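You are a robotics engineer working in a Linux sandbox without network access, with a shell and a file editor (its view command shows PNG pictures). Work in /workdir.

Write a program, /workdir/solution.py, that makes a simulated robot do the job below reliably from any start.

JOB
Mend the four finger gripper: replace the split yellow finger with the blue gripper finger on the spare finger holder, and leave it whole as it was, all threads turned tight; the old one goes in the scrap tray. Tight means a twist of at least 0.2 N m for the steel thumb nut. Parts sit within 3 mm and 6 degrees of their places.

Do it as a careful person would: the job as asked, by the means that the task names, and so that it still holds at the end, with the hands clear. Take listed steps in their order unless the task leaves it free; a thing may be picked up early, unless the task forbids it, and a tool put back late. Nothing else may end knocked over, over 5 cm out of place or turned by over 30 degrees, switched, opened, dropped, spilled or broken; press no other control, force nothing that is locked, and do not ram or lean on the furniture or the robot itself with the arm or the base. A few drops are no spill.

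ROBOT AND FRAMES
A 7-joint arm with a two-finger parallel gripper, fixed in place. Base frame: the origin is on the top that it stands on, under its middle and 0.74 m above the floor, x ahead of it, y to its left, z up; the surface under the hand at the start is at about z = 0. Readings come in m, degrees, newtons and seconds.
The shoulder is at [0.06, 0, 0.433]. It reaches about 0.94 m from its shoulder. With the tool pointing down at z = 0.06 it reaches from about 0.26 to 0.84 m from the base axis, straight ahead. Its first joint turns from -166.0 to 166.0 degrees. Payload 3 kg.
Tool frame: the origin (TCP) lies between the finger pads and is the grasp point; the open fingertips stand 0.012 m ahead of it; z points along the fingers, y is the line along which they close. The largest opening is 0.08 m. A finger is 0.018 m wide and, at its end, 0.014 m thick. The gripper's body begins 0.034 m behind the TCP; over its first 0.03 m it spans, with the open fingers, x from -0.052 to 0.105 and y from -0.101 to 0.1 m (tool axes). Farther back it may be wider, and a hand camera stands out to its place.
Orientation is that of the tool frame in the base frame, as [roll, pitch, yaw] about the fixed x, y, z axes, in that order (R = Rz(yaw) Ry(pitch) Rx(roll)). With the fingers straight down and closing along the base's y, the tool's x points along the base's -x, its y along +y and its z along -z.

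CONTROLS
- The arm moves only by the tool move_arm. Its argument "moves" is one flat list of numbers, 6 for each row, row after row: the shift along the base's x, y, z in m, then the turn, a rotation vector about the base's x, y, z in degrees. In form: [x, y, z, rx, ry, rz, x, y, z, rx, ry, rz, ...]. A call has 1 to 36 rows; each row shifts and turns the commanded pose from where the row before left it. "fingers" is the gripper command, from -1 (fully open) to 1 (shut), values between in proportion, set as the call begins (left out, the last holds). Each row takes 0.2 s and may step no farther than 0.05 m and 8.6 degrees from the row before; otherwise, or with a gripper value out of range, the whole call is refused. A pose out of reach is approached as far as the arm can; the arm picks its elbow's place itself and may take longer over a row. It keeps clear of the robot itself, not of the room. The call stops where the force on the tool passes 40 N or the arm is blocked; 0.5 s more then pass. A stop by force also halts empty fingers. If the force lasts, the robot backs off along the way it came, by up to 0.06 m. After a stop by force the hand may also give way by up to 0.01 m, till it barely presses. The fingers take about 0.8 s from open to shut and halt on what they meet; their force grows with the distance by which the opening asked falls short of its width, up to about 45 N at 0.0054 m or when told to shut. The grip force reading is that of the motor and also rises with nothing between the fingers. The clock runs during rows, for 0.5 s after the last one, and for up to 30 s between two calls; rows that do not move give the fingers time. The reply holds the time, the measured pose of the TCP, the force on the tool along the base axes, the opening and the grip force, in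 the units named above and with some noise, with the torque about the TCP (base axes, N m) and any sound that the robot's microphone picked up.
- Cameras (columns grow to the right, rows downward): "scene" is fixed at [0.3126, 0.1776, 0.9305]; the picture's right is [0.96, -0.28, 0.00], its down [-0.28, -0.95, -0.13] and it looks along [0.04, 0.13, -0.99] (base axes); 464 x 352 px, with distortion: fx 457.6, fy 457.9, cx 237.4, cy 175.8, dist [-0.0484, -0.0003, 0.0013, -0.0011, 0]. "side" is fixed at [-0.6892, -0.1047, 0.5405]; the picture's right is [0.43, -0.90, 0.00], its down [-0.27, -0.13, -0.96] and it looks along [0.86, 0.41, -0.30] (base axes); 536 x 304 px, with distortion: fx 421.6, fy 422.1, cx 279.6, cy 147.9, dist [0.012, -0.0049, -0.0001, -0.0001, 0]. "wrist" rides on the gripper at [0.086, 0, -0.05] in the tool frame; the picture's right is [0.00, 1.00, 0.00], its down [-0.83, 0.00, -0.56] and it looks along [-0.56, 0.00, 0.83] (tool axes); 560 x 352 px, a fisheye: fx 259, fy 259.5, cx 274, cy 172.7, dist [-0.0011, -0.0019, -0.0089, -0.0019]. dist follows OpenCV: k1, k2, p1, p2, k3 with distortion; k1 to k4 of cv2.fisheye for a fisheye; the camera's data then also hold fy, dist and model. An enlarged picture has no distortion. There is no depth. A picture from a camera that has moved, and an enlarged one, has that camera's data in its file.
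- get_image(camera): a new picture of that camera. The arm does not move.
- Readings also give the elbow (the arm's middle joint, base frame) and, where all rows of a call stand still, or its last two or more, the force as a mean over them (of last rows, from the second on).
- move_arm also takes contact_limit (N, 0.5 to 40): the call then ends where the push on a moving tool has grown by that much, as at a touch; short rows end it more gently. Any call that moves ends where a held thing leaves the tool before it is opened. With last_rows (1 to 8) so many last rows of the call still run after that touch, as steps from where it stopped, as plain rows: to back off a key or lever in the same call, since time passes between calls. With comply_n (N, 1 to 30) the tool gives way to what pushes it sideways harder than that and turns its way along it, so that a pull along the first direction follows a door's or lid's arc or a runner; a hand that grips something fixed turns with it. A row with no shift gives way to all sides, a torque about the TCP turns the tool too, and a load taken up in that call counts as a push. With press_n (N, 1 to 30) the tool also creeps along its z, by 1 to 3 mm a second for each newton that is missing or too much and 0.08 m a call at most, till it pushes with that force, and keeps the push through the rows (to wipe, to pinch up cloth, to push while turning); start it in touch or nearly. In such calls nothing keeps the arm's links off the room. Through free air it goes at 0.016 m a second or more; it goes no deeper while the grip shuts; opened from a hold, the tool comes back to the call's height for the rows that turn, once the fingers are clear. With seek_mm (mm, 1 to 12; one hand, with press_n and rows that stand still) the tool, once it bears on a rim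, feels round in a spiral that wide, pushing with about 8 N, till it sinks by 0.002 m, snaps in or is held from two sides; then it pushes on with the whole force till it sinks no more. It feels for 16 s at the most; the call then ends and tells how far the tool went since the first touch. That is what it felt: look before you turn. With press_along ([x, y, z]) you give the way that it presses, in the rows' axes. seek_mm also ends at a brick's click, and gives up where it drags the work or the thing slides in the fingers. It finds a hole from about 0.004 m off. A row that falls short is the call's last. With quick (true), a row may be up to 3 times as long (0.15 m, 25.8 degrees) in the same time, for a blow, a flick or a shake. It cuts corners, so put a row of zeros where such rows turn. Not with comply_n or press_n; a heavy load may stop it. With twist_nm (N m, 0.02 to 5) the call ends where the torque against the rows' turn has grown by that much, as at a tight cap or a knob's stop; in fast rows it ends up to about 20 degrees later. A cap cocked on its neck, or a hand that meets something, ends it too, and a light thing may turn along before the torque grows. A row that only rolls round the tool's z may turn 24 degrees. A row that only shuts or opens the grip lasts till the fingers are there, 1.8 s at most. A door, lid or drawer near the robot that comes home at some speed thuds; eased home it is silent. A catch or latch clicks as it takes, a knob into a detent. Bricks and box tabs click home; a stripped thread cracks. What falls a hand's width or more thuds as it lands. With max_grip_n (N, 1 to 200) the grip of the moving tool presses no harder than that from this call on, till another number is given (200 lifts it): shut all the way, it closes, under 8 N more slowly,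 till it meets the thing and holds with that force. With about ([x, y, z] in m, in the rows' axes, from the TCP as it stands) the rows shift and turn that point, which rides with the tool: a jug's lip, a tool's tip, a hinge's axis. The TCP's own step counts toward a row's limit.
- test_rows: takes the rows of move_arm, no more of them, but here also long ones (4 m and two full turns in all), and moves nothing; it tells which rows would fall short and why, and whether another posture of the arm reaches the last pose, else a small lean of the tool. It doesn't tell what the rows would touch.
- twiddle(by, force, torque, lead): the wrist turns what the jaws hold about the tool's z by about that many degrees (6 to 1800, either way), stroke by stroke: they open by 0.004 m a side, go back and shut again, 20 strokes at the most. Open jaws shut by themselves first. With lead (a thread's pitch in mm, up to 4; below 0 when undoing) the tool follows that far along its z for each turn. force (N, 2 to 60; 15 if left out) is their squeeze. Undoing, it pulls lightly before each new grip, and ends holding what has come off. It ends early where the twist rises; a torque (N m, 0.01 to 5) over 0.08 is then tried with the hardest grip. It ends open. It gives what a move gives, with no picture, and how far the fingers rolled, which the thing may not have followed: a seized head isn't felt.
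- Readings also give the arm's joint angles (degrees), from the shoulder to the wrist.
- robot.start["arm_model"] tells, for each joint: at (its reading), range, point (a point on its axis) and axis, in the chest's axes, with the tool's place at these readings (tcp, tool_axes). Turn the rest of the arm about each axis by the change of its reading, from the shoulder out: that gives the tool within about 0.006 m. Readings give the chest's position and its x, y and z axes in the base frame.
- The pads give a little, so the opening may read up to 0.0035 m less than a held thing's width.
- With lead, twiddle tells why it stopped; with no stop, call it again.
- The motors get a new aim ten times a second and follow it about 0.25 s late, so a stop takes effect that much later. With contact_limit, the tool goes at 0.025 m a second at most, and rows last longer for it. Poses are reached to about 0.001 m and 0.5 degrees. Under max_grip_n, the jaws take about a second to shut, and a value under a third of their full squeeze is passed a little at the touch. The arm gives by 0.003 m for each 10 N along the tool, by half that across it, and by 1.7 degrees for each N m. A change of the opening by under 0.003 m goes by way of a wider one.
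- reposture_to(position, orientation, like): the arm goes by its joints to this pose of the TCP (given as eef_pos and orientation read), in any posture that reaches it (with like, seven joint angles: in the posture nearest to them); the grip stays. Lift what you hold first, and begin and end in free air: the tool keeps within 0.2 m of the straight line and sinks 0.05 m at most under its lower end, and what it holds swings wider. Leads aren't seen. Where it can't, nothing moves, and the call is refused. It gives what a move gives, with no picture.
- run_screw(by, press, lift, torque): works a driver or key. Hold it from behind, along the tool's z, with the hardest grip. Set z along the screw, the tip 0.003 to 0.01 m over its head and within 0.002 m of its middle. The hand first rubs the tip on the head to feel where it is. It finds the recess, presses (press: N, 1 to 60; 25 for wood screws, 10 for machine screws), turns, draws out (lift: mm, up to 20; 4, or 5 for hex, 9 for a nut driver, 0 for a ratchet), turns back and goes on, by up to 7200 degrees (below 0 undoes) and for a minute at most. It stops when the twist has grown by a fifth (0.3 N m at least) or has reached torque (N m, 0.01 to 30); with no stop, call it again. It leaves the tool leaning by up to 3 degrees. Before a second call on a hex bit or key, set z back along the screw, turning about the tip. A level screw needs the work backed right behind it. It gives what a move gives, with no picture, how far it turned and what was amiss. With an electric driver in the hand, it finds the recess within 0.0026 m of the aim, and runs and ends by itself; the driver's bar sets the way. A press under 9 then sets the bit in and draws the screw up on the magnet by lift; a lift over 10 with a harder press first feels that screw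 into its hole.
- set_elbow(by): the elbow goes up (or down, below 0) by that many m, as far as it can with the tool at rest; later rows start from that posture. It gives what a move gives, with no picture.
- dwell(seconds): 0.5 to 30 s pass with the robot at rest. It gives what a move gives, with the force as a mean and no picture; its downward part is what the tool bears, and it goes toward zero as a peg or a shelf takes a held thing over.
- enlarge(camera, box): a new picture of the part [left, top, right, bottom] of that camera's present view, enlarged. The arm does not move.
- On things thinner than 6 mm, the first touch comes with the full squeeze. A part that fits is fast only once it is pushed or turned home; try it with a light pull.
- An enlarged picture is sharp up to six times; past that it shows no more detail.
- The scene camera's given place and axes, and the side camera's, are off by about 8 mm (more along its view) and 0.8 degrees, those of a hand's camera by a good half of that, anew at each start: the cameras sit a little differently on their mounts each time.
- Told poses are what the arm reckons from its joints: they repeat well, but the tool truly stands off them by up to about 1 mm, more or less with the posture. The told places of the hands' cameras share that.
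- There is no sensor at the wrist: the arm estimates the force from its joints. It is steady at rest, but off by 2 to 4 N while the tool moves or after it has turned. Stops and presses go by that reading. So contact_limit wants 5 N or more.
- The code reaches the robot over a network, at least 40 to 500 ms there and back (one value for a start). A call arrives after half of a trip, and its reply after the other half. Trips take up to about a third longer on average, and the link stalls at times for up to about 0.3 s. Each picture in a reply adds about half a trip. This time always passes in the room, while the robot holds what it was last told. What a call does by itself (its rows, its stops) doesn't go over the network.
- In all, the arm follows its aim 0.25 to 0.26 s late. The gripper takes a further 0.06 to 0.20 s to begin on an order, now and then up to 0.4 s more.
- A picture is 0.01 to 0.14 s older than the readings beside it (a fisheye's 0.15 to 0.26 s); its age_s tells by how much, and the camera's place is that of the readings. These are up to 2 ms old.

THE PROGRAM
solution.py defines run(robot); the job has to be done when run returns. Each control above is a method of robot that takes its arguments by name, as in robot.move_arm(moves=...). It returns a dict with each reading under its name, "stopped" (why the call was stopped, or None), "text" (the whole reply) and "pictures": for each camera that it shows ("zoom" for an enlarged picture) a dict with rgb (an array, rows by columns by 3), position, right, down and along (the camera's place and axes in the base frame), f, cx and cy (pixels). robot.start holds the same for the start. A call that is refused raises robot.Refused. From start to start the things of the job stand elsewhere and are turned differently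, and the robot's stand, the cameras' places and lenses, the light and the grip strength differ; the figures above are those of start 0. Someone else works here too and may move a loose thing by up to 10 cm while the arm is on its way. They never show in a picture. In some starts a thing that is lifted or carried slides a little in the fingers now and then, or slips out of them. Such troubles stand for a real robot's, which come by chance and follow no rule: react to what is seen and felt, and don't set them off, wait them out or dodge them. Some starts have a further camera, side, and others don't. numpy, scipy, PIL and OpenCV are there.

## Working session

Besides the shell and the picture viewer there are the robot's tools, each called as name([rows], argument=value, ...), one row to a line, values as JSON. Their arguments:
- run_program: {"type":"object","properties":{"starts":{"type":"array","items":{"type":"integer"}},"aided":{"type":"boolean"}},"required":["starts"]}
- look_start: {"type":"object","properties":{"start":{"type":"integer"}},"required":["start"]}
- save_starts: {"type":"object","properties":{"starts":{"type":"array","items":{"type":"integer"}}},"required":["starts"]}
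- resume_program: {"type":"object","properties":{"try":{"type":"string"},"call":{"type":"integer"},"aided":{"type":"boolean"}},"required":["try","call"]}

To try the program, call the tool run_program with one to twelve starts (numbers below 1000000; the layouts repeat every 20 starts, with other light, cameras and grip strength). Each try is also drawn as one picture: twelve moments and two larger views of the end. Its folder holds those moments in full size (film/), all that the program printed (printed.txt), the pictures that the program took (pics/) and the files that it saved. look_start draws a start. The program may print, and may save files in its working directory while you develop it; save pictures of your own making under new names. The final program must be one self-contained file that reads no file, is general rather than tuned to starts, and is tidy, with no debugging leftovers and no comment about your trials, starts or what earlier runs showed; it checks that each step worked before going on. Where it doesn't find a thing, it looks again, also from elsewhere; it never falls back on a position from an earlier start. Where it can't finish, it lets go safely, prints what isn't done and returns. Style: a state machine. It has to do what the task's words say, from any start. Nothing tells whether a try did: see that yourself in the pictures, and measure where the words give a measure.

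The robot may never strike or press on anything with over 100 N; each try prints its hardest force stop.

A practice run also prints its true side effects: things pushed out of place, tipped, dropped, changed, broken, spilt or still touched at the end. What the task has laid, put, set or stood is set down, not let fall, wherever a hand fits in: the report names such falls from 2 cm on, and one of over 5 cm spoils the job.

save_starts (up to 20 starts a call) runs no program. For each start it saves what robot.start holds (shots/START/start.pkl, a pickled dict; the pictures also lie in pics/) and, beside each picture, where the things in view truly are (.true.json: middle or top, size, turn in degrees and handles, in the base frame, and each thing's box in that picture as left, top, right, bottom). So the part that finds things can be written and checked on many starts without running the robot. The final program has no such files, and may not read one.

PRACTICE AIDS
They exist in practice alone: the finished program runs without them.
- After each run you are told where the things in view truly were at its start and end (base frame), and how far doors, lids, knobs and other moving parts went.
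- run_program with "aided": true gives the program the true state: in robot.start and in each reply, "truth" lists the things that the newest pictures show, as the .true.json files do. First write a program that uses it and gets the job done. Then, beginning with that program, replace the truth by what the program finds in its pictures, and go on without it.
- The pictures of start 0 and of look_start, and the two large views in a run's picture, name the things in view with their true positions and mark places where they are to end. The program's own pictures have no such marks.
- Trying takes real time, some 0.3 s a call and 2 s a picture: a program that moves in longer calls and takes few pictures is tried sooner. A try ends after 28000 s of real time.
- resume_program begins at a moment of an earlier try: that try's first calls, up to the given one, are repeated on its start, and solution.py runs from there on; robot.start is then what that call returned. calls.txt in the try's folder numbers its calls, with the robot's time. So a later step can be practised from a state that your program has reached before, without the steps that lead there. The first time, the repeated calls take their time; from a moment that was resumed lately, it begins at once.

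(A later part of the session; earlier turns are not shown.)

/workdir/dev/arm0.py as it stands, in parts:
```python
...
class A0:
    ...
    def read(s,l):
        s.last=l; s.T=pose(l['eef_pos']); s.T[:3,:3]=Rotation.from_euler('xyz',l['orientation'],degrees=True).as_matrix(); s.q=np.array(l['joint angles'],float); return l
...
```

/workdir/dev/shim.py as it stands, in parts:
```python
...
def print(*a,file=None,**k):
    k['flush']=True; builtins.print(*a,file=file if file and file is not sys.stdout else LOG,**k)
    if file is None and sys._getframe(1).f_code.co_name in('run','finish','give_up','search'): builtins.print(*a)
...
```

run_program(starts=[400,402,404,405,406,407,409,410,412,415,417,418], aided=true)

```text
start 400: the program ran to its end; ended at 1507 s after 749 calls; force stops 0; side effects: none; picture: runs/049_start400/film.png
truly, at the start (base frame, m): blue gripper finger middle [0.262, 0.318, 0.115], turned 135.0 degrees; blue gripper finger middle [0.244, 0.136, 0.049], turned -9.0 degrees; blue gripper finger middle [0.297, 0.283, 0.115], turned -45.0 degrees; blue gripper finger middle [0.269, 0.255, 0.115], turned -45.0 degrees; retainer plate middle [0.265, 0.286, 0.076], turned -135.0 degrees; red spacer middle [0.313, 0.334, 0.085], turned -135.0 degrees; red spacer middle [0.217, 0.238, 0.085], turned -135.0 degrees; steel thumb nut middle [0.313, 0.334, 0.097], turned -135.0 degrees; steel thumb nut middle [0.217, 0.238, 0.097], turned -135.0 degrees; split yellow finger middle [0.233, 0.29, 0.115], turned 135.0 degrees; mend scrap top [0.393, 0.389, 0.004], turned 142.0 degrees; gripper leaflet middle [0.464, 0.142, 0.133], turned -138.0 degrees; stock carton middle [0.265, -0.138, 0.03], turned -134.0 degrees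; stock carton middle [0.221, -0.182, 0.035], turned -136.0 degrees
truly, at the end (base frame, m): blue gripper finger middle [0.309, 0.304, 0.08], turned 78.0 degrees; blue gripper finger middle [0.244, 0.136, 0.049], turned -9.0 degrees; blue gripper finger middle [0.35, 0.238, 0.043], turned 141.0 degrees; blue gripper finger middle [0.319, 0.2, 0.042], turned 141.0 degrees; retainer plate middle [0.357, 0.208, 0.043], turned -123.0 degrees; red spacer middle [0.391, 0.346, 0.009], turned -44.0 degrees; red spacer middle [0.186, 0.272, 0.005], turned -140.0 degrees; steel thumb nut middle [0.486, 0.481, 0.008], turned -68.0 degrees; steel thumb nut middle [0.167, 0.302, 0.008], turned -109.0 degrees; split yellow finger middle [0.279, 0.271, 0.08], turned 141.0 degrees; mend scrap top [0.393, 0.389, 0.004], turned 142.0 degrees; stock carton middle [0.265, -0.138, 0.03], turned -134.0 degrees; gripper leaflet middle [0.469, 0.139, 0.133], turned -138.0 degrees; stock carton middle [0.221, -0.182, 0.035], turned -136.0 degrees; stock carton middle [0.177, -0.226, 0.025], turned -138.0 degrees; spare finger holder middle [0.025, 0.187, 0.007], turned -135.0 degrees
PLAN {'nut': 1, 'spacer': 1, 'plate': 1, 'finger': 1}
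carry: let go by the fixture
carry: let go by the fixture
carry: let go by the fixture
carry: let go by the fixture
carry: let go by the fixture
search: the arm fell short of its aim
search: the arm has no way to get there
search: the arm has no way to get there
search: the arm has no way to get there
halted

start 402: the program ran to its end; ended at 3731 s after 2104 calls; force stops 0; side effects: none; picture: runs/049_start402/film.png
truly, at the start (base frame, m): blue gripper finger middle [0.403, 0.318, 0.115], turned 135.0 degrees; blue gripper finger middle [0.193, 0.271, 0.049], turned -39.0 degrees; blue gripper finger middle [0.438, 0.283, 0.115], turned -45.0 degrees; blue gripper finger middle [0.41, 0.255, 0.115], turned -45.0 degrees; retainer plate middle [0.407, 0.286, 0.076], turned -135.0 degrees; red spacer middle [0.455, 0.334, 0.085], turned -135.0 degrees; red spacer middle [0.359, 0.238, 0.085], turned -135.0 degrees; steel thumb nut middle [0.455, 0.334, 0.097], turned -135.0 degrees; steel thumb nut middle [0.359, 0.238, 0.097], turned -135.0 degrees; split yellow finger middle [0.375, 0.29, 0.115], turned 135.0 degrees; mend scrap top [0.626, 0.477, 0.004], turned -135.0 degrees; spare finger holder middle [0.166, 0.187, 0.007], turned -135.0 degrees
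truly, at the end (base frame, m): blue gripper finger middle [0.419, 0.303, 0.112], turned 135.0 degrees; blue gripper finger middle [0.193, 0.271, 0.049], turned -39.0 degrees; blue gripper finger middle [0.466, 0.255, 0.105], turned -45.0 degrees; blue gripper finger middle [0.438, 0.227, 0.105], turned -45.0 degrees; retainer plate middle [0.418, 0.274, 0.098], turned -135.0 degrees; red spacer middle [0.49, 0.428, 0.005], turned -164.0 degrees; red spacer middle [0.576, 0.344, 0.005], turned -45.0 degrees; steel thumb nut middle [0.533, 0.386, 0.008], turned -113.0 degrees; steel thumb nut middle [0.308, 0.159, 0.008], turned -90.0 degrees; split yellow finger middle [0.391, 0.274, 0.114], turned 135.0 degrees; mend scrap top [0.626, 0.477, 0.004], turned -135.0 degrees; spare finger holder middle [0.166, 0.187, 0.007], turned -135.0 degrees; stock carton middle [0.407, -0.138, 0.03], turned -134.0 degrees; stock carton middle [0.363, -0.182, 0.035], turned -136.0 degrees; gripper leaflet middle [0.566, 0.142, 0.133], turned -143.0 degrees; stock carton middle [0.319, -0.226, 0.025], turned -138.0 degrees
PLAN {'finger': 2, 'plate': 2}
carry: let go by the fixture
search: the arm fell short of its aim
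search: the arm fell short of its aim
search: the arm fell short of its aim
search: the arm fell short of its aim
halted

start 404: the program ran to its end; ended at 1200 s after 662 calls; force stops 0; side effects: none; picture: runs/049_start404/film.png
truly, at the start (base frame, m): blue gripper finger middle [0.332, 0.247, 0.115], turned 135.0 degrees; blue gripper finger middle [0.335, 0.348, 0.049], turned 76.0 degrees; blue gripper finger middle [0.368, 0.212, 0.115], turned -45.0 degrees; blue gripper finger middle [0.339, 0.184, 0.115], turned -45.0 degrees; retainer plate middle [0.336, 0.216, 0.076], turned -135.0 degrees; red spacer middle [0.384, 0.264, 0.085], turned -135.0 degrees; red spacer middle [0.288, 0.168, 0.085], turned -135.0 degrees; steel thumb nut middle [0.384, 0.264, 0.097], turned -135.0 degrees; steel thumb nut middle [0.288, 0.168, 0.097], turned -135.0 degrees; split yellow finger middle [0.304, 0.219, 0.115], turned 135.0 degrees; mend scrap top [0.555, 0.407, 0.004], turned -135.0 degrees; gripper leaflet middle [0.483, 0.043, 0.133], turned -132.0 degrees; scrap tray middle [0.555, 0.407, 0.015], turned -135.0 degrees; spare finger holder middle [0.095, 0.117, 0.007], turned -135.0 degrees
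truly, at the end (base frame, m): blue gripper finger middle [0.332, 0.248, 0.115], turned 135.0 degrees; blue gripper finger middle [0.233, 0.227, 0.011], turned -100.0 degrees; blue gripper finger middle [0.368, 0.212, 0.115], turned -45.0 degrees; blue gripper finger middle [0.339, 0.184, 0.115], turned -45.0 degrees; retainer plate middle [0.312, 0.446, 0.004], turned -135.0 degrees; red spacer middle [0.37, 0.515, 0.013], turned -135.0 degrees; red spacer middle [0.208, 0.342, 0.005], turned -163.0 degrees; steel thumb nut middle [0.452, 0.308, 0.008], turned -115.0 degrees; steel thumb nut middle [0.345, 0.294, 0.008], turned -131.0 degrees; split yellow finger middle [0.556, 0.408, 0.014], turned -16.0 degrees; mend scrap top [0.555, 0.406, 0.004], turned -135.0 degrees; scrap tray middle [0.555, 0.406, 0.015], turned -135.0 degrees
PLAN {'nut': 1, 'spacer': 1, 'plate': 1, 'finger': 1}
carry: let go by the fixture
carry: let go by the fixture
carry: let go by the fixture
carry: let go by the fixture
carry: let go by the fixture
carry: let go by the fixture
lift: the split yellow finger is not between the jaws
carry: let go by the fixture
reach: the arm has no way to get there
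reach: the arm has no way to get there
reach: the arm has no way to get there
reach: the arm has no way to get there
halted

start 405: the program ran to its end; ended at 2855 s after 1368 calls; force stops 0; side effects: none; picture: runs/049_start405/film.png
truly, at the start (base frame, m): blue gripper finger middle [0.297, 0.354, 0.115], turned 135.0 degrees; blue gripper finger middle [0.197, 0.221, 0.049], turned -48.0 degrees; blue gripper finger middle [0.332, 0.318, 0.115], turned -45.0 degrees; blue gripper finger middle [0.304, 0.29, 0.115], turned -45.0 degrees; retainer plate middle [0.301, 0.322, 0.076], turned -135.0 degrees; red spacer middle [0.349, 0.37, 0.085], turned -135.0 degrees; red spacer middle [0.252, 0.274, 0.085], turned -135.0 degrees; steel thumb nut middle [0.349, 0.37, 0.097], turned -135.0 degrees; steel thumb nut middle [0.252, 0.274, 0.097], turned -135.0 degrees; split yellow finger middle [0.269, 0.325, 0.115], turned 135.0 degrees; mend scrap top [0.52, 0.513, 0.004], turned -135.0 degrees; gripper leaflet middle [0.441, 0.147, 0.133], turned -142.0 degrees; stock carton middle [0.725, 0.322, 0.035], turned -138.0 degrees; stock carton middle [0.769, 0.366, 0.025], turned -133.0 degrees; scrap tray middle [0.52, 0.513, 0.015], turned -135.0 degrees
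truly, at the end (base frame, m): blue gripper finger middle [0.297, 0.354, 0.115], turned 135.0 degrees; blue gripper finger middle [0.192, 0.219, 0.049], turned -28.0 degrees; blue gripper finger middle [0.332, 0.318, 0.115], turned -45.0 degrees; blue gripper finger middle [0.339, 0.259, 0.04], turned 144.0 degrees; retainer plate middle [0.152, 0.371, 0.004], turned -91.0 degrees; red spacer middle [0.385, 0.463, 0.005], turned -162.0 degrees; red spacer middle [0.386, 0.52, 0.005], turned -135.0 degrees; steel thumb nut middle [0.428, 0.421, 0.008], turned -122.0 degrees; steel thumb nut middle [0.456, 0.364, 0.008], turned -8.0 degrees; split yellow finger middle [0.268, 0.28, 0.083], turned -178.0 degrees; mend scrap top [0.52, 0.513, 0.004], turned -135.0 degrees; spare finger holder middle [0.06, 0.223, 0.007], turned -135.0 degrees
PLAN {'finger': 2, 'plate': 2}
carry: let go by the fixture
search: the arm has no way to get there
search: the arm fell short of its aim
search: the arm fell short of its aim
search: the arm has no way to get there
halted

start 406: the program ran to its end; ended at 2284 s after 1026 calls; force stops 0; side effects: mend split was dropped, not set down; picture: runs/049_start406/film.png
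truly, at the start (base frame, m): blue gripper finger middle [0.332, 0.318, 0.115], turned 135.0 degrees; blue gripper finger middle [0.143, 0.3, 0.049], turned -67.0 degrees; blue gripper finger middle [0.368, 0.283, 0.115], turned -45.0 degrees; blue gripper finger middle [0.339, 0.255, 0.115], turned -45.0 degrees; retainer plate middle [0.336, 0.286, 0.076], turned -135.0 degrees; red spacer middle [0.384, 0.334, 0.085], turned -135.0 degrees; red spacer middle [0.288, 0.238, 0.085], turned -135.0 degrees; steel thumb nut middle [0.384, 0.334, 0.097], turned -135.0 degrees; steel thumb nut middle [0.288, 0.238, 0.097], turned -135.0 degrees; split yellow finger middle [0.304, 0.29, 0.115], turned 135.0 degrees; mend scrap top [0.416, 0.395, 0.004], turned 152.0 degrees; gripper leaflet middle [0.535, 0.143, 0.133], turned -133.0 degrees; stock carton middle [0.76, 0.286, 0.035], turned -138.0 degrees; scrap tray middle [0.416, 0.395, 0.015], turned 152.0 degrees; stock carton middle [0.804, 0.33, 0.025], turned -133.0 degrees; stock carton middle [0.336, -0.138, 0.03], turned -134.0 degrees
truly, at the end (base frame, m): blue gripper finger middle [0.332, 0.318, 0.115], turned 135.0 degrees; blue gripper finger middle [0.139, 0.302, 0.049], turned -68.0 degrees; blue gripper finger middle [0.368, 0.283, 0.115], turned -45.0 degrees; blue gripper finger middle [0.339, 0.255, 0.115], turned -45.0 degrees; retainer plate middle [0.307, 0.439, 0.026], turned -179.0 degrees; red spacer middle [0.547, 0.443, 0.005], turned -134.0 degrees; red spacer middle [0.518, 0.503, 0.005], turned -177.0 degrees; steel thumb nut middle [0.548, 0.386, 0.008], turned -87.0 degrees; steel thumb nut middle [0.161, 0.288, 0.008], turned -61.0 degrees; split yellow finger middle [0.27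, 0.444, 0.032], turned 73.0 degrees; mend scrap top [0.411, 0.4, 0.004], turned 151.0 degrees; scrap tray middle [0.411, 0.4, 0.015], turned 151.0 degrees; spare finger holder middle [0.095, 0.187, 0.007], turned -135.0 degrees; gripper leaflet middle [0.535, 0.143, 0.133], turned -133.0 degrees
PLAN {'finger': 2, 'plate': 2}
carry: the part slipped out of the jaws
carry: let go by the fixture
carry: let go by the fixture
reach: the jaws met something on their way round the split yellow finger
The split yellow finger is nowhere to be found.
Not done: split yellow finger, spare blue finger, retainer plate, far spacer, near spacer, near thumb nut, far thumb nut

start 407: the program ran to its end; ended at 1264 s after 597 calls; force stops 0; side effects: mend split was dropped, not set down; picture: runs/049_start407/film.png
truly, at the start (base frame, m): blue gripper finger middle [0.368, 0.283, 0.115], turned 135.0 degrees; blue gripper finger middle [0.222, 0.254, 0.049], turned -160.0 degrees; blue gripper finger middle [0.403, 0.247, 0.115], turned -45.0 degrees; blue gripper finger middle [0.375, 0.219, 0.115], turned -45.0 degrees; retainer plate middle [0.371, 0.251, 0.076], turned -135.0 degrees; red spacer middle [0.323, 0.203, 0.085], turned -135.0 degrees; steel thumb nut middle [0.419, 0.299, 0.097], turned -135.0 degrees; steel thumb nut middle [0.323, 0.203, 0.097], turned -135.0 degrees; split yellow finger middle [0.339, 0.255, 0.115], turned 135.0 degrees; mend scrap top [0.482, 0.371, 0.004], turned -4.0 degrees; scrap tray middle [0.482, 0.371, 0.015], turned -4.0 degrees; gripper leaflet middle [0.547, 0.096, 0.133], turned -134.0 degrees
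truly, at the end (base frame, m): blue gripper finger middle [0.367, 0.283, 0.115], turned 135.0 degrees; blue gripper finger middle [0.222, 0.254, 0.049], turned -160.0 degrees; blue gripper finger middle [0.403, 0.248, 0.115], turned -45.0 degrees; blue gripper finger middle [0.375, 0.219, 0.115], turned -45.0 degrees; retainer plate middle [0.314, 0.383, 0.015], turned -151.0 degrees; red spacer middle [0.467, 0.473, 0.005], turned -134.0 degrees; red spacer middle [0.332, 0.122, 0.005], turned -75.0 degrees; steel thumb nut middle [0.44, 0.361, 0.012], turned -112.0 degrees; steel thumb nut middle [0.308, 0.405, 0.009], turned -32.0 degrees; split yellow finger middle [0.317, 0.329, 0.016], turned 107.0 degrees; mend scrap top [0.482, 0.371, 0.004], turned -4.0 degrees; gripper leaflet middle [0.547, 0.096, 0.133], turned -134.0 degrees; scrap tray middle [0.482, 0.371, 0.015], turned -4.0 degrees; spare finger holder middle [0.131, 0.152, 0.007], turned -135.0 degrees
PLAN {'nut': 1, 'spacer': 1, 'plate': 1, 'finger': 1}
carry: let go by the fixture
carry: let go by the fixture
carry: let go by the fixture
carry: let go by the fixture
carry: let go by the fixture
carry: let go by the fixture
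reach: the arm has no way to get there
reach: the arm has no way to get there
reach: the arm has no way to get there
reach: the arm has no way to get there
halted

start 409: the program ran to its end; ended at 1940 s after 875 calls; force stops 4, the hardest at 55 N; side effects: mend split was dropped, not set down; picture: runs/049_start409/film.png
truly, at the start (base frame, m): blue gripper finger middle [0.332, 0.389, 0.115], turned 135.0 degrees; blue gripper finger middle [0.17, 0.305, 0.049], turned 74.0 degrees; blue gripper finger middle [0.368, 0.354, 0.115], turned -45.0 degrees; blue gripper finger middle [0.339, 0.325, 0.115], turned -45.0 degrees; retainer plate middle [0.336, 0.357, 0.076], turned -135.0 degrees; red spacer middle [0.384, 0.405, 0.085], turned -135.0 degrees; red spacer middle [0.288, 0.309, 0.085], turned -135.0 degrees; steel thumb nut middle [0.384, 0.405, 0.097], turned -135.0 degrees; steel thumb nut middle [0.288, 0.309, 0.097], turned -135.0 degrees; split yellow finger middle [0.304, 0.361, 0.115], turned 135.0 degrees; mend scrap top [0.455, 0.47, 0.004], turned -7.0 degrees; gripper leaflet middle [0.51, 0.186, 0.133], turned -135.0 degrees; stock carton middle [0.336, -0.067, 0.03], turned -134.0 degrees; stock carton middle [0.292, -0.111, 0.035], turned -136.0 degrees; stock carton middle [0.248, -0.155, 0.025], turned -138.0 degrees
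truly, at the end (base frame, m): blue gripper finger middle [0.332, 0.389, 0.115], turned 135.0 degrees; blue gripper finger middle [0.17, 0.305, 0.049], turned 74.0 degrees; blue gripper finger middle [0.368, 0.354, 0.115], turned -45.0 degrees; blue gripper finger middle [0.339, 0.325, 0.115], turned -45.0 degrees; retainer plate middle [0.23, 0.463, 0.004], turned -113.0 degrees; red spacer middle [0.408, 0.596, 0.005], turned -134.0 degrees; red spacer middle [0.313, 0.225, 0.005], turned -178.0 degrees; steel thumb nut middle [0.339, 0.267, 0.008], turned -131.0 degrees; steel thumb nut middle [0.079, -0.201, 0.013], turned 25.0 degrees; split yellow finger middle [0.375, 0.465, 0.037], turned 173.0 degrees; mend scrap top [0.455, 0.469, 0.004], turned -7.0 degrees; gripper leaflet middle [0.51, 0.186, 0.133], turned -135.0 degrees; stock carton middle [0.336, -0.067, 0.03], turned -134.0 degrees; stock carton middle [0.292, -0.111, 0.035], turned -136.0 degrees; stock carton middle [0.25, -0.158, 0.025], turned -138.0 degrees
PLAN {'nut': 1, 'spacer': 1, 'plate': 1, 'finger': 1}
carry: let go by the fixture
carry: let go by the fixture
carry: let go by the fixture
carry: let go by the fixture
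carry: let go by the fixture
carry: let go by the fixture
search: the force on the tool passed its limit at 40 N (the readings are from after the stop); the commanded pose is now the measured one
search: stopped in row 10: the force on the tool passed its limit at 40 N (the readings are from after the stop); the commanded pose is now the measured one
search: stopped in row 23: the force on the tool passed its limit at 55 N (the readings are from after the stop); the commanded pose is now the measured one
search: stopped in row 10: the force on the tool passed its limit at 40 N (the readings are from after the stop); the commanded pose is now the measured one
halted

start 410: the program ran to its end; ended at 1967 s after 1106 calls; force stops 0; side effects: none; picture: runs/049_start410/film.png
truly, at the start (base frame, m): blue gripper finger middle [0.332, 0.318, 0.115], turned 135.0 degrees; blue gripper finger middle [0.077, 0.275, 0.049], turned -93.0 degrees; blue gripper finger middle [0.368, 0.283, 0.115], turned -45.0 degrees; blue gripper finger middle [0.339, 0.255, 0.115], turned -45.0 degrees; retainer plate middle [0.336, 0.286, 0.076], turned -135.0 degrees; red spacer middle [0.384, 0.334, 0.085], turned -135.0 degrees; red spacer middle [0.288, 0.238, 0.085], turned -135.0 degrees; steel thumb nut middle [0.384, 0.334, 0.097], turned -135.0 degrees; steel thumb nut middle [0.288, 0.238, 0.097], turned -135.0 degrees; split yellow finger middle [0.304, 0.29, 0.115], turned 135.0 degrees; mend scrap top [0.477, 0.361, 0.004], turned 147.0 degrees; gripper leaflet middle [0.522, 0.127, 0.133], turned -135.0 degrees; scrap tray middle [0.477, 0.361, 0.015], turned 147.0 degrees; stock carton middle [0.76, 0.286, 0.035], turned -138.0 degrees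; stock carton middle [0.804, 0.33, 0.025], turned -133.0 degrees
truly, at the end (base frame, m): blue gripper finger middle [0.337, 0.313, 0.116], turned 135.0 degrees; blue gripper finger middle [0.077, 0.275, 0.049], turned -93.0 degrees; blue gripper finger middle [0.372, 0.28, 0.116], turned -45.0 degrees; blue gripper finger middle [0.343, 0.251, 0.116], turned -45.0 degrees; retainer plate middle [0.339, 0.283, 0.105], turned -135.0 degrees; red spacer middle [0.504, 0.458, 0.005], turned -134.0 degrees; red spacer middle [0.561, 0.46, 0.005], turned -135.0 degrees; steel thumb nut middle [0.419, 0.514, 0.008], turned -128.0 degrees; steel thumb nut middle [0.476, 0.516, 0.008], turned -136.0 degrees; split yellow finger middle [0.309, 0.285, 0.116], turned 135.0 degrees; mend scrap top [0.477, 0.361, 0.004], turned 147.0 degrees; spare finger holder middle [0.095, 0.187, 0.007], turned -135.0 degrees; stock carton middle [0.336, -0.138, 0.03], turned -134.0 degrees; gripper leaflet middle [0.522, 0.127, 0.133], turned -135.0 degrees; stock carton middle [0.292, -0.182, 0.035], turned -136.0 degrees; stock carton middle [0.248, -0.226, 0.025], turned -138.0 degrees
PLAN {'finger': 2, 'plate': 2}
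carry: let go by the fixture
search: stopped in row 8: the arm was blocked (arm near the robot's body); the commanded pose is now the measured one
search: stopped in row 8: the arm was blocked (arm near the robot's body); the commanded pose is now the measured one
search: the arm fell short of its aim
search: the arm fell short of its aim
halted

start 412: the program ran to its end; ended at 1153 s after 613 calls; force stops 0; side effects: mend split was dropped, not set down; picture: runs/049_start412/film.png
truly, at the start (base frame, m): blue gripper finger middle [0.332, 0.247, 0.115], turned 135.0 degrees; blue gripper finger middle [0.29, 0.069, 0.049], turned -118.0 degrees; blue gripper finger middle [0.368, 0.212, 0.115], turned -45.0 degrees; blue gripper finger middle [0.339, 0.184, 0.115], turned -45.0 degrees; retainer plate middle [0.336, 0.216, 0.076], turned -135.0 degrees; red spacer middle [0.384, 0.264, 0.085], turned -135.0 degrees; red spacer middle [0.288, 0.168, 0.085], turned -135.0 degrees; steel thumb nut middle [0.384, 0.264, 0.097], turned -135.0 degrees; steel thumb nut middle [0.288, 0.168, 0.097], turned -135.0 degrees; split yellow finger middle [0.304, 0.219, 0.115], turned 135.0 degrees; mend scrap top [0.555, 0.407, 0.004], turned -135.0 degrees; gripper leaflet middle [0.506, 0.067, 0.133], turned -140.0 degrees; scrap tray middle [0.555, 0.407, 0.015], turned -135.0 degrees; stock carton middle [0.76, 0.216, 0.035], turned -138.0 degrees; stock carton middle [0.804, 0.26, 0.025], turned -133.0 degrees; stock carton middle [0.848, 0.303, 0.03], turned -135.0 degrees
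truly, at the end (base frame, m): blue gripper finger middle [0.332, 0.248, 0.115], turned 135.0 degrees; blue gripper finger middle [0.29, 0.069, 0.049], turned -118.0 degrees; blue gripper finger middle [0.368, 0.212, 0.115], turned -45.0 degrees; blue gripper finger middle [0.339, 0.184, 0.115], turned -45.0 degrees; retainer plate middle [0.221, 0.279, 0.004], turned -130.0 degrees; red spacer middle [0.505, 0.273, 0.005], turned 112.0 degrees; red spacer middle [0.383, 0.122, 0.009], turned -166.0 degrees; steel thumb nut middle [0.463, 0.314, 0.008], turned -48.0 degrees; steel thumb nut middle [0.411, 0.476, 0.013], turned -61.0 degrees; split yellow finger middle [0.286, 0.276, 0.012], turned 171.0 degrees; mend scrap top [0.555, 0.407, 0.004], turned -135.0 degrees; gripper leaflet middle [0.506, 0.067, 0.133], turned -140.0 degrees; spare finger holder middle [0.095, 0.117, 0.007], turned -135.0 degrees; scrap tray middle [0.555, 0.407, 0.015], turned -135.0 degrees
PLAN {'nut': 1, 'spacer': 1, 'plate': 1, 'finger': 1}
reach: the arm has no way to get there
carry: let go by the fixture
lift: the far thumb nut does not come free
carry: let go by the fixture
carry: let go by the fixture
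carry: let go by the fixture
carry: let go by the fixture
carry: let go by the fixture
reach: the arm has no way to get there
reach: the arm has no way to get there
reach: the arm has no way to get there
reach: the arm has no way to get there
halted

start 415: the program ran to its end; ended at 2903 s after 1393 calls; force stops 0; side effects: none; picture: runs/049_start415/film.png
truly, at the start (base frame, m): blue gripper finger middle [0.368, 0.354, 0.115], turned 135.0 degrees; blue gripper finger middle [0.201, 0.307, 0.049], turned 93.0 degrees; blue gripper finger middle [0.403, 0.318, 0.115], turned -45.0 degrees; blue gripper finger middle [0.375, 0.29, 0.115], turned -45.0 degrees; retainer plate middle [0.371, 0.322, 0.076], turned -135.0 degrees; red spacer middle [0.419, 0.37, 0.085], turned -135.0 degrees; red spacer middle [0.323, 0.274, 0.085], turned -135.0 degrees; steel thumb nut middle [0.419, 0.37, 0.097], turned -135.0 degrees; steel thumb nut middle [0.323, 0.274, 0.097], turned -135.0 degrees; split yellow finger middle [0.339, 0.325, 0.115], turned 135.0 degrees; mend scrap top [0.59, 0.513, 0.004], turned -135.0 degrees; gripper leaflet middle [0.522, 0.139, 0.133], turned -139.0 degrees
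truly, at the end (base frame, m): blue gripper finger middle [0.368, 0.354, 0.115], turned 135.0 degrees; blue gripper finger middle [0.34, 0.325, 0.115], turned 136.0 degrees; blue gripper finger middle [0.403, 0.319, 0.115], turned -45.0 degrees; blue gripper finger middle [0.375, 0.29, 0.115], turned -45.0 degrees; retainer plate middle [0.371, 0.322, 0.076], turned -135.0 degrees; red spacer middle [0.419, 0.37, 0.085], turned 14.0 degrees; red spacer middle [0.345, 0.242, 0.02], turned -122.0 degrees; steel thumb nut middle [0.478, 0.407, 0.008], turned -116.0 degrees; steel thumb nut middle [0.347, 0.238, 0.008], turned -160.0 degrees; split yellow finger middle [0.591, 0.512, 0.053], turned 141.0 degrees; mend scrap top [0.591, 0.513, 0.004], turned -135.0 degrees; gripper leaflet middle [0.522, 0.139, 0.133], turned -139.0 degrees; scrap tray middle [0.591, 0.513, 0.015], turned -135.0 degrees; spare finger holder middle [0.131, 0.223, 0.007], turned -135.0 degrees; stock carton middle [0.795, 0.322, 0.035], turned -138.0 degrees
PLAN {'nut': 1, 'spacer': 1, 'plate': 1, 'finger': 1}
carry: let go by the fixture
carry: let go by the fixture
carry: let go by the fixture
search: the arm has no way to get there
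search: the arm has no way to get there
carry: let go by the fixture
carry: let go by the fixture
carry: let go by the fixture
carry: let go by the fixture
carry: let go by the fixture
carry: let go by the fixture
reach: the arm has no way to get there
reach: the arm has no way to get there
reach: the arm has no way to get there
reach: the arm has no way to get there
reach: the arm has no way to get there
halted

start 417: the program ran to its end; ended at 1638 s after 787 calls; force stops 0; side effects: none; picture: runs/049_start417/film.png
truly, at the start (base frame, m): blue gripper finger middle [0.368, 0.354, 0.115], turned 135.0 degrees; blue gripper finger middle [0.213, 0.343, 0.049], turned -17.0 degrees; blue gripper finger middle [0.403, 0.318, 0.115], turned -45.0 degrees; blue gripper finger middle [0.375, 0.29, 0.115], turned -45.0 degrees; retainer plate middle [0.371, 0.322, 0.076], turned -135.0 degrees; red spacer middle [0.419, 0.37, 0.085], turned -135.0 degrees; red spacer middle [0.323, 0.274, 0.085], turned -135.0 degrees; steel thumb nut middle [0.419, 0.37, 0.097], turned -135.0 degrees; steel thumb nut middle [0.323, 0.274, 0.097], turned -135.0 degrees; split yellow finger middle [0.339, 0.325, 0.115], turned 135.0 degrees; mend scrap top [0.59, 0.513, 0.004], turned -135.0 degrees; gripper leaflet middle [0.548, 0.166, 0.133], turned -130.0 degrees; spare finger holder middle [0.131, 0.223, 0.007], turned -135.0 degrees
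truly, at the end (base frame, m): blue gripper finger middle [0.367, 0.354, 0.115], turned 135.0 degrees; blue gripper finger middle [0.15, 0.368, 0.011], turned 159.0 degrees; blue gripper finger middle [0.403, 0.318, 0.115], turned -45.0 degrees; blue gripper finger middle [0.375, 0.29, 0.115], turned -45.0 degrees; retainer plate middle [0.216, 0.428, 0.02], turned -106.0 degrees; red spacer middle [0.454, 0.463, 0.005], turned -164.0 degrees; red spacer middle [0.141, 0.34, 0.005], turned -106.0 degrees; steel thumb nut middle [0.499, 0.421, 0.008], turned -115.0 degrees; steel thumb nut middle [0.301, 0.167, 0.008], turned -158.0 degrees; split yellow finger middle [0.59, 0.513, 0.013], turned -98.0 degrees; mend scrap top [0.591, 0.513, 0.004], turned -135.0 degrees; spare finger holder middle [0.131, 0.223, 0.007], turned -135.0 degrees; gripper leaflet middle [0.548, 0.166, 0.133], turned -130.0 degrees
PLAN {'finger': 2, 'plate': 2}
lift: the far thumb nut does not come free
carry: let go by the fixture
search: the arm has no way to get there
search: the arm has no way to get there
search: the arm has no way to get there
reach: the arm has no way to get there
reach: the arm has no way to get there
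reach: the arm has no way to get there
reach: the arm has no way to get there
reach: the arm has no way to get there
halted

start 418: the program ran to its end; ended at 961 s after 503 calls; force stops 0; side effects: mend split was dropped, not set down; picture: runs/049_start418/film.png
truly, at the start (base frame, m): blue gripper finger middle [0.332, 0.318, 0.115], turned 135.0 degrees; blue gripper finger middle [0.296, 0.415, 0.049], turned 74.0 degrees; blue gripper finger middle [0.368, 0.283, 0.115], turned -45.0 degrees; blue gripper finger middle [0.339, 0.255, 0.115], turned -45.0 degrees; retainer plate middle [0.336, 0.286, 0.076], turned -135.0 degrees; red spacer middle [0.384, 0.334, 0.085], turned -135.0 degrees; red spacer middle [0.288, 0.238, 0.085], turned -135.0 degrees; steel thumb nut middle [0.384, 0.334, 0.097], turned -135.0 degrees; steel thumb nut middle [0.288, 0.238, 0.097], turned -135.0 degrees; split yellow finger middle [0.304, 0.29, 0.115], turned 135.0 degrees; mend scrap top [0.555, 0.477, 0.004], turned -135.0 degrees; gripper leaflet middle [0.498, 0.156, 0.133], turned -137.0 degrees; scrap tray middle [0.555, 0.477, 0.015], turned -135.0 degrees
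truly, at the end (base frame, m): blue gripper finger middle [0.344, 0.306, 0.116], turned 135.0 degrees; blue gripper finger middle [0.318, 0.476, 0.009], turned -113.0 degrees; blue gripper finger middle [0.368, 0.283, 0.115], turned -45.0 degrees; blue gripper finger middle [0.339, 0.255, 0.115], turned -45.0 degrees; retainer plate middle [0.201, 0.447, 0.004], turned -142.0 degrees; red spacer middle [0.476, 0.37, 0.005], turned -100.0 degrees; red spacer middle [0.272, 0.262, 0.005], turned -136.0 degrees; steel thumb nut middle [0.325, 0.386, 0.008], turned -1.0 degrees; steel thumb nut middle [0.434, 0.307, 0.008], turned -149.0 degrees; split yellow finger middle [0.349, 0.373, 0.009], turned -149.0 degrees; mend scrap top [0.555, 0.477, 0.004], turned -135.0 degrees; gripper leaflet middle [0.498, 0.156, 0.133], turned -137.0 degrees; spare finger holder middle [0.095, 0.187, 0.007], turned -135.0 degrees; scrap tray middle [0.555, 0.477, 0.015], turned -135.0 degrees
PLAN {'nut': 1, 'spacer': 1, 'plate': 1, 'finger': 1}
carry: let go by the fixture
carry: let go by the fixture
carry: let go by the fixture
carry: let go by the fixture
carry: let go by the fixture
carry: let go by the fixture
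reach: the arm has no way to get there
reach: the arm has no way to get there
reach: the arm has no way to get there
reach: the arm has no way to get there
halted
```

```bash
cd /workdir; cat > t74.py <<'E'
import glob,re,sys
for d in sorted(glob.glob(sys.argv[1])):
    L=open(d+'/log.txt').read().split('\n'); print('==',d)
    idx=[i for i,l in enumerate(L) if l.startswith('DROP') or 'slipped out' in l]+[len(L)]
    for a,b in zip(idx,idx[1:]):
        seg=L[a:b]; tr=[l.strip()[5:] for l in seg if 'TRUE' in l]
        ex=sum('recognise' in l for l in seg); t=[int(m[1]) for l in seg if (m:=re.match(r'\[\d+ t(\d+)',l))]
        print(re.sub(' +',' ',L[a][:70]),'| exams',ex)
        last=None
        for x in tr:
            x=re.sub(r'\[0\.\d+, .*?\] uv','uv',x,count=1); x=re.sub(' +',' ',x)
            if x!=last and len(tr)<=6 or x is tr[0] or (len(tr)>6 and last is None): print('      ',x)
            last=x
E
python3 t74.py 'runs/049*'
```

```text
== runs/049_start400
DROP far thumb nut at [291.2 -19. 169.9] call 190 | exams 1
       steel thumb nut uv [294. -20.1 8.6] yaw -68.0 tilt 0 [0.0, 0.015] found
DROP near thumb nut at [-59.3 81. 170.2] call 333 | exams 1
       steel thumb nut uv [-57.5 81. 8.6] yaw -109.0 tilt 0 [0.0, 0.015] found
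DROP near spacer at [-68.7 19.1 168.1] call 399 | exams 1
       red spacer uv [-65.5 46.4 5.6] yaw -140.0 tilt 180 [0.0, 0.01] found
DROP far spacer at [100. -7.7 132.3] call 441 | exams 3
       red spacer uv [101.1 -8.4 85.6] yaw -123.0 tilt 0 [0.08, 0.09] MISSED
       red spacer uv [101.1 -8.4 85.6] yaw -123.0 tilt 0 [0.08, 0.09] found
DROP retainer plate at [ 3.8 10.4 207.7] call 544 | exams 5
       retainer plate uv [ 9.2 -120.2 43.6] yaw -123.0 tilt 155 [-0.007, 0.094] MISSED
== runs/049_start402
DROP retainer plate at [ 0.6 2.3 207.9] call 380 | exams 49
       retainer plate uv [ -0.4 -16.3 98.5] yaw -135.0 tilt 35 [0.069, 0.127] MISSED
== runs/049_start404
DROP far thumb nut at [145.6 -17.3 158.9] call 151 | exams 1
       steel thumb nut uv [147.3 -16.7 7.6] yaw -115.0 tilt 0 [0.0, 0.015] found
DROP near thumb nut at [ 57.7 36.7 194.9] call 295 | exams 1
       steel thumb nut uv [147.3 -16.7 7.6] yaw -115.0 tilt 0 [0.0, 0.015] found
       steel thumb nut uv [61.8 49. 7.6] yaw -131.0 tilt 0 [0.0, 0.015] found
DROP near spacer at [-21.9 129. 168.9] call 356 | exams 1
       red spacer uv [-21.7 129.6 4.6] yaw -160.0 tilt 0 [0.0, 0.01] found
DROP far spacer at [ 81.1 8.1 132. ] call 385 | exams 1
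       red spacer uv [84.4 9.4 84.6] yaw -134.0 tilt 0 [0.08, 0.09] found
DROP retainer plate at [136.3 182.6 206.5] call 466 | exams 1
       retainer plate uv [145.2 179.1 3.6] yaw -135.0 tilt 0 [0.0, 0.008] found
DROP split yellow finger at [184. 91.5 119.7] call 495 | exams 2
       split yellow finger uv [150.1 147.3 16.6] yaw 47.0 tilt 90 [0.0, 0.034] found
       split yellow finger uv [147.3 145.9 17.6] yaw 45.0 tilt 90 [0.004, 0.032] found
DROP spare blue finger at [-24.6 135.8 123.4] call 589 | exams 2
       blue gripper finger uv [-64.8 80.8 10.6] yaw -100.0 tilt 93 [-0.005, 0.026] found
       red spacer uv [235.7 187.6 12.6] yaw -135.0 tilt 0 [0.008, 0.018] found
== runs/049_start405
DROP retainer plate at [-45.2 15.9 206.5] call 434 | exams 64
       retainer plate uv [-70.8 139.8 3.7] yaw -91.0 tilt 180 [0.0, 0.008] found
== runs/049_start406
carry: the part slipped out of the jaws | exams 1
       steel thumb nut uv [-121.8 125.3 8.4] yaw -61.0 tilt 4 [-0.001, 0.017] found
DROP retainer plate at [ 7.5 33. 207.5] call 434 | exams 1
       retainer plate uv [ 88.2 127.6 26.4] yaw -179.0 tilt 167 [-0.004, 0.055] found
DROP split yellow finger at [102.2 101.8 120.2] call 464 | exams 45
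       split yellow finger uv [ 65.8 157.5 32.4] yaw 73.0 tilt 106 [0.005, 0.059] found
== runs/049_start407
DROP far thumb nut at [103.7 16.9 158.6] call 151 | exams 1
       steel thumb nut uv [126.3 28.8 12.3] yaw -112.0 tilt 0 [0.004, 0.019] found
DROP near thumb nut at [ 66.3 137.2 171. ] call 287 | exams 1
       steel thumb nut uv [ 72.2 138.6 8.3] yaw -68.0 tilt 0 [0.0, 0.015] found
DROP near spacer at [-116.7 -58.9 131.6] call 341 | exams 1
       red spacer uv [-119.4 -63. 5.3] yaw -75.0 tilt 0 [0.0, 0.01] found
DROP far spacer at [224.2 88.7 131.1] call 373 | exams 1
       red spacer uv [224.7 88.6 5.3] yaw -134.0 tilt 0 [0.0, 0.01] found
DROP retainer plate at [ 65. 117.8 206.5] call 438 | exams 6
       retainer plate uv [ 52.3 134.4 15.3] yaw -151.0 tilt 15 [0.0, 0.031] MISSED
       retainer plate uv [ 52.3 134.4 15.3] yaw -151.0 tilt 15 [0.0, 0.031] found
DROP split yellow finger at [-19.6 25. 120.2] call 573 | exams 1
       split yellow finger uv [16.9 93.5 16.3] yaw 107.0 tilt 86 [0.0, 0.032] found
== runs/049_start409
DROP far thumb nut at [ -19.8 -142.5 170.9] call 153 | exams 1
       steel thumb nut uv [-61.2 -65.8 8.3] yaw -131.0 tilt 0 [0.0, 0.015] found
       steel thumb nut uv [-67.6 -0.1 97.3] yaw -135.0 tilt 0 [0.09, 0.105] found
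DROP near thumb nut at [-70.5 -2.6 170.6] call 296 | exams 1
DROP near spacer at [-69. -1. 132.] call 372 | exams 1
       red spacer uv [-109.3 -77.2 5.3] yaw -178.0 tilt 0 [0.0, 0.01] found
DROP far spacer at [212.5 113.5 130.9] call 411 | exams 1
       red spacer uv [220.2 118.1 5.3] yaw -134.0 tilt 0 [0.0, 0.01] found
DROP retainer plate at [ 15.1 78.4 206.7] call 475 | exams 1
       retainer plate uv [ 0.3 149.8 4.3] yaw -113.0 tilt 0 [0.0, 0.008] found
DROP split yellow finger at [119.3 96.2 119.7] call 505 | exams 20
       split yellow finger uv [104.2 48.7 37.3] yaw 173.0 tilt 64 [-0.001, 0.074] MISSED
== runs/049_start410
DROP retainer plate at [ 0.2 0.1 208.6] call 427 | exams 23
== runs/049_start412
DROP far thumb nut at [ 67.8 0. 171.2] call 187 | exams 2
       steel thumb nut uv [ 67.9 0.1 105. ] yaw -115.0 tilt 0 [0.097, 0.112] found
       steel thumb nut uv [ 67.9 0.1 105. ] yaw -116.0 tilt 0 [0.097, 0.112] found
DROP near thumb nut at [204.4 137.9 169.9] call 393 | exams 1
       steel thumb nut uv [236.9 130.9 13. ] yaw -61.0 tilt 90 [-0.004, 0.03] found
DROP near spacer at [ -48.7 -104.4 132.1] call 442 | exams 1
       red spacer uv [-33.3 -99.6 9. ] yaw -166.0 tilt 90 [-0.004, 0.022] found
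DROP far spacer at [ 69. 1.4 131.3] call 471 | exams 1
       red spacer uv [67.9 0.1 85. ] yaw -158.0 tilt 0 [0.08, 0.09] found
DROP retainer plate at [-44.8 125.7 206.9] call 557 | exams 1
       retainer plate uv [-36.8 126. 4. ] yaw -130.0 tilt 0 [0.0, 0.008] found
DROP split yellow finger at [-19.9 25.5 119.9] call 587 | exams 1
       split yellow finger uv [ 7. 77.9 12. ] yaw 171.0 tilt 98 [-0.013, 0.036] found
== runs/049_start415
DROP far thumb nut at [130.1 -13. 170.8] call 152 | exams 1
       steel thumb nut uv [135.7 -15.9 7.5] yaw -116.0 tilt 0 [0.0, 0.015] found
DROP near thumb nut at [-75.2 -25. 171.1] call 296 | exams 1
       steel thumb nut uv [-76.5 -42. 7.5] yaw -160.0 tilt 180 [0.0, 0.015] found
DROP near spacer at [-76.5 -37.3 132. ] call 326 | exams 11
       red spacer uv [-75.1 -37.8 19.5] yaw -122.0 tilt 0 [0.015, 0.025] MISSED
DROP far spacer at [124.8 -60.7 131.1] call 590 | exams 1
       red spacer uv [123.5 -60.4 4.5] yaw 163.0 tilt 0 [0.0, 0.01] found
DROP retainer plate at [-12.3 144.5 206.5] call 654 | exams 1
       retainer plate uv [ -5.1 147.2 3.5] yaw -135.0 tilt 0 [0.0, 0.008] found
DROP split yellow finger at [154.8 102.5 120.1] call 684 | exams 1
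       split yellow finger uv [167.3 99.9 48.5] yaw 142.0 tilt 0 [0.0, 0.098] found
DROP spare blue finger at [-130.6 109.7 57.6] call 744 | exams 7
       blue gripper finger uv [-182.2 54.5 10.5] yaw -88.0 tilt 93 [-0.005, 0.026] found
DROP retainer plate at [ -5.6 146.9 210.6] call 1212 | exams 1
       retainer plate uv [ -5.8 146.5 3.5] yaw -134.0 tilt 0 [0.0, 0.008] found
DROP far spacer at [ 80.2 -13.2 128.2] call 1333 | exams 1
       red spacer uv [ 81.3 -15. 84.5] yaw -48.0 tilt 180 [0.08, 0.09] found
== runs/049_start417
DROP retainer plate at [-42.7 41.4 206.5] call 406 | exams 13
       retainer plate uv [-33.9 184.9 20.3] yaw -106.0 tilt 171 [0.0, 0.039] MISSED
== runs/049_start418
DROP far thumb nut at [ 81.2 -2.7 170.7] call 152 | exams 1
       steel thumb nut uv [95.7 -5.8 88.4] yaw -118.0 tilt 0 [0.081, 0.096] found
DROP near thumb nut at [ 21.5 -123. 171.4] call 296 | exams 2
       steel thumb nut uv [95.7 -5.8 88.4] yaw -118.0 tilt 0 [0.08, 0.095] found
       steel thumb nut uv [ 83.9 -54.6 8.4] yaw -149.0 tilt 180 [0.0, 0.015] found
DROP near spacer at [-64.8 17.5 131.5] call 346 | exams 1
       red spacer uv [-62.8 27.6 5.4] yaw -136.0 tilt 180 [0.0, 0.01] found
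DROP far spacer at [159.2 -39.7 132.5] call 376 | exams 1
       red spacer uv [158.1 -39.6 5.4] yaw -100.0 tilt 0 [0.0, 0.01] found
DROP retainer plate at [-10. 86.8 207.8] call 440 | exams 2
       retainer plate uv [ 17.3 208.9 4.4] yaw -142.0 tilt 180 [0.0, 0.008] found
       blue gripper finger uv [120.7 147. 9.4] yaw -113.0 tilt 96 [-0.009, 0.027] found
DROP split yellow finger at [ 33.8 96.8 119.6] call 479 | exams 1
       split yellow finger uv [70.1 52.1 9.4] yaw -149.0 tilt 96 [-0.009, 0.027] found
```

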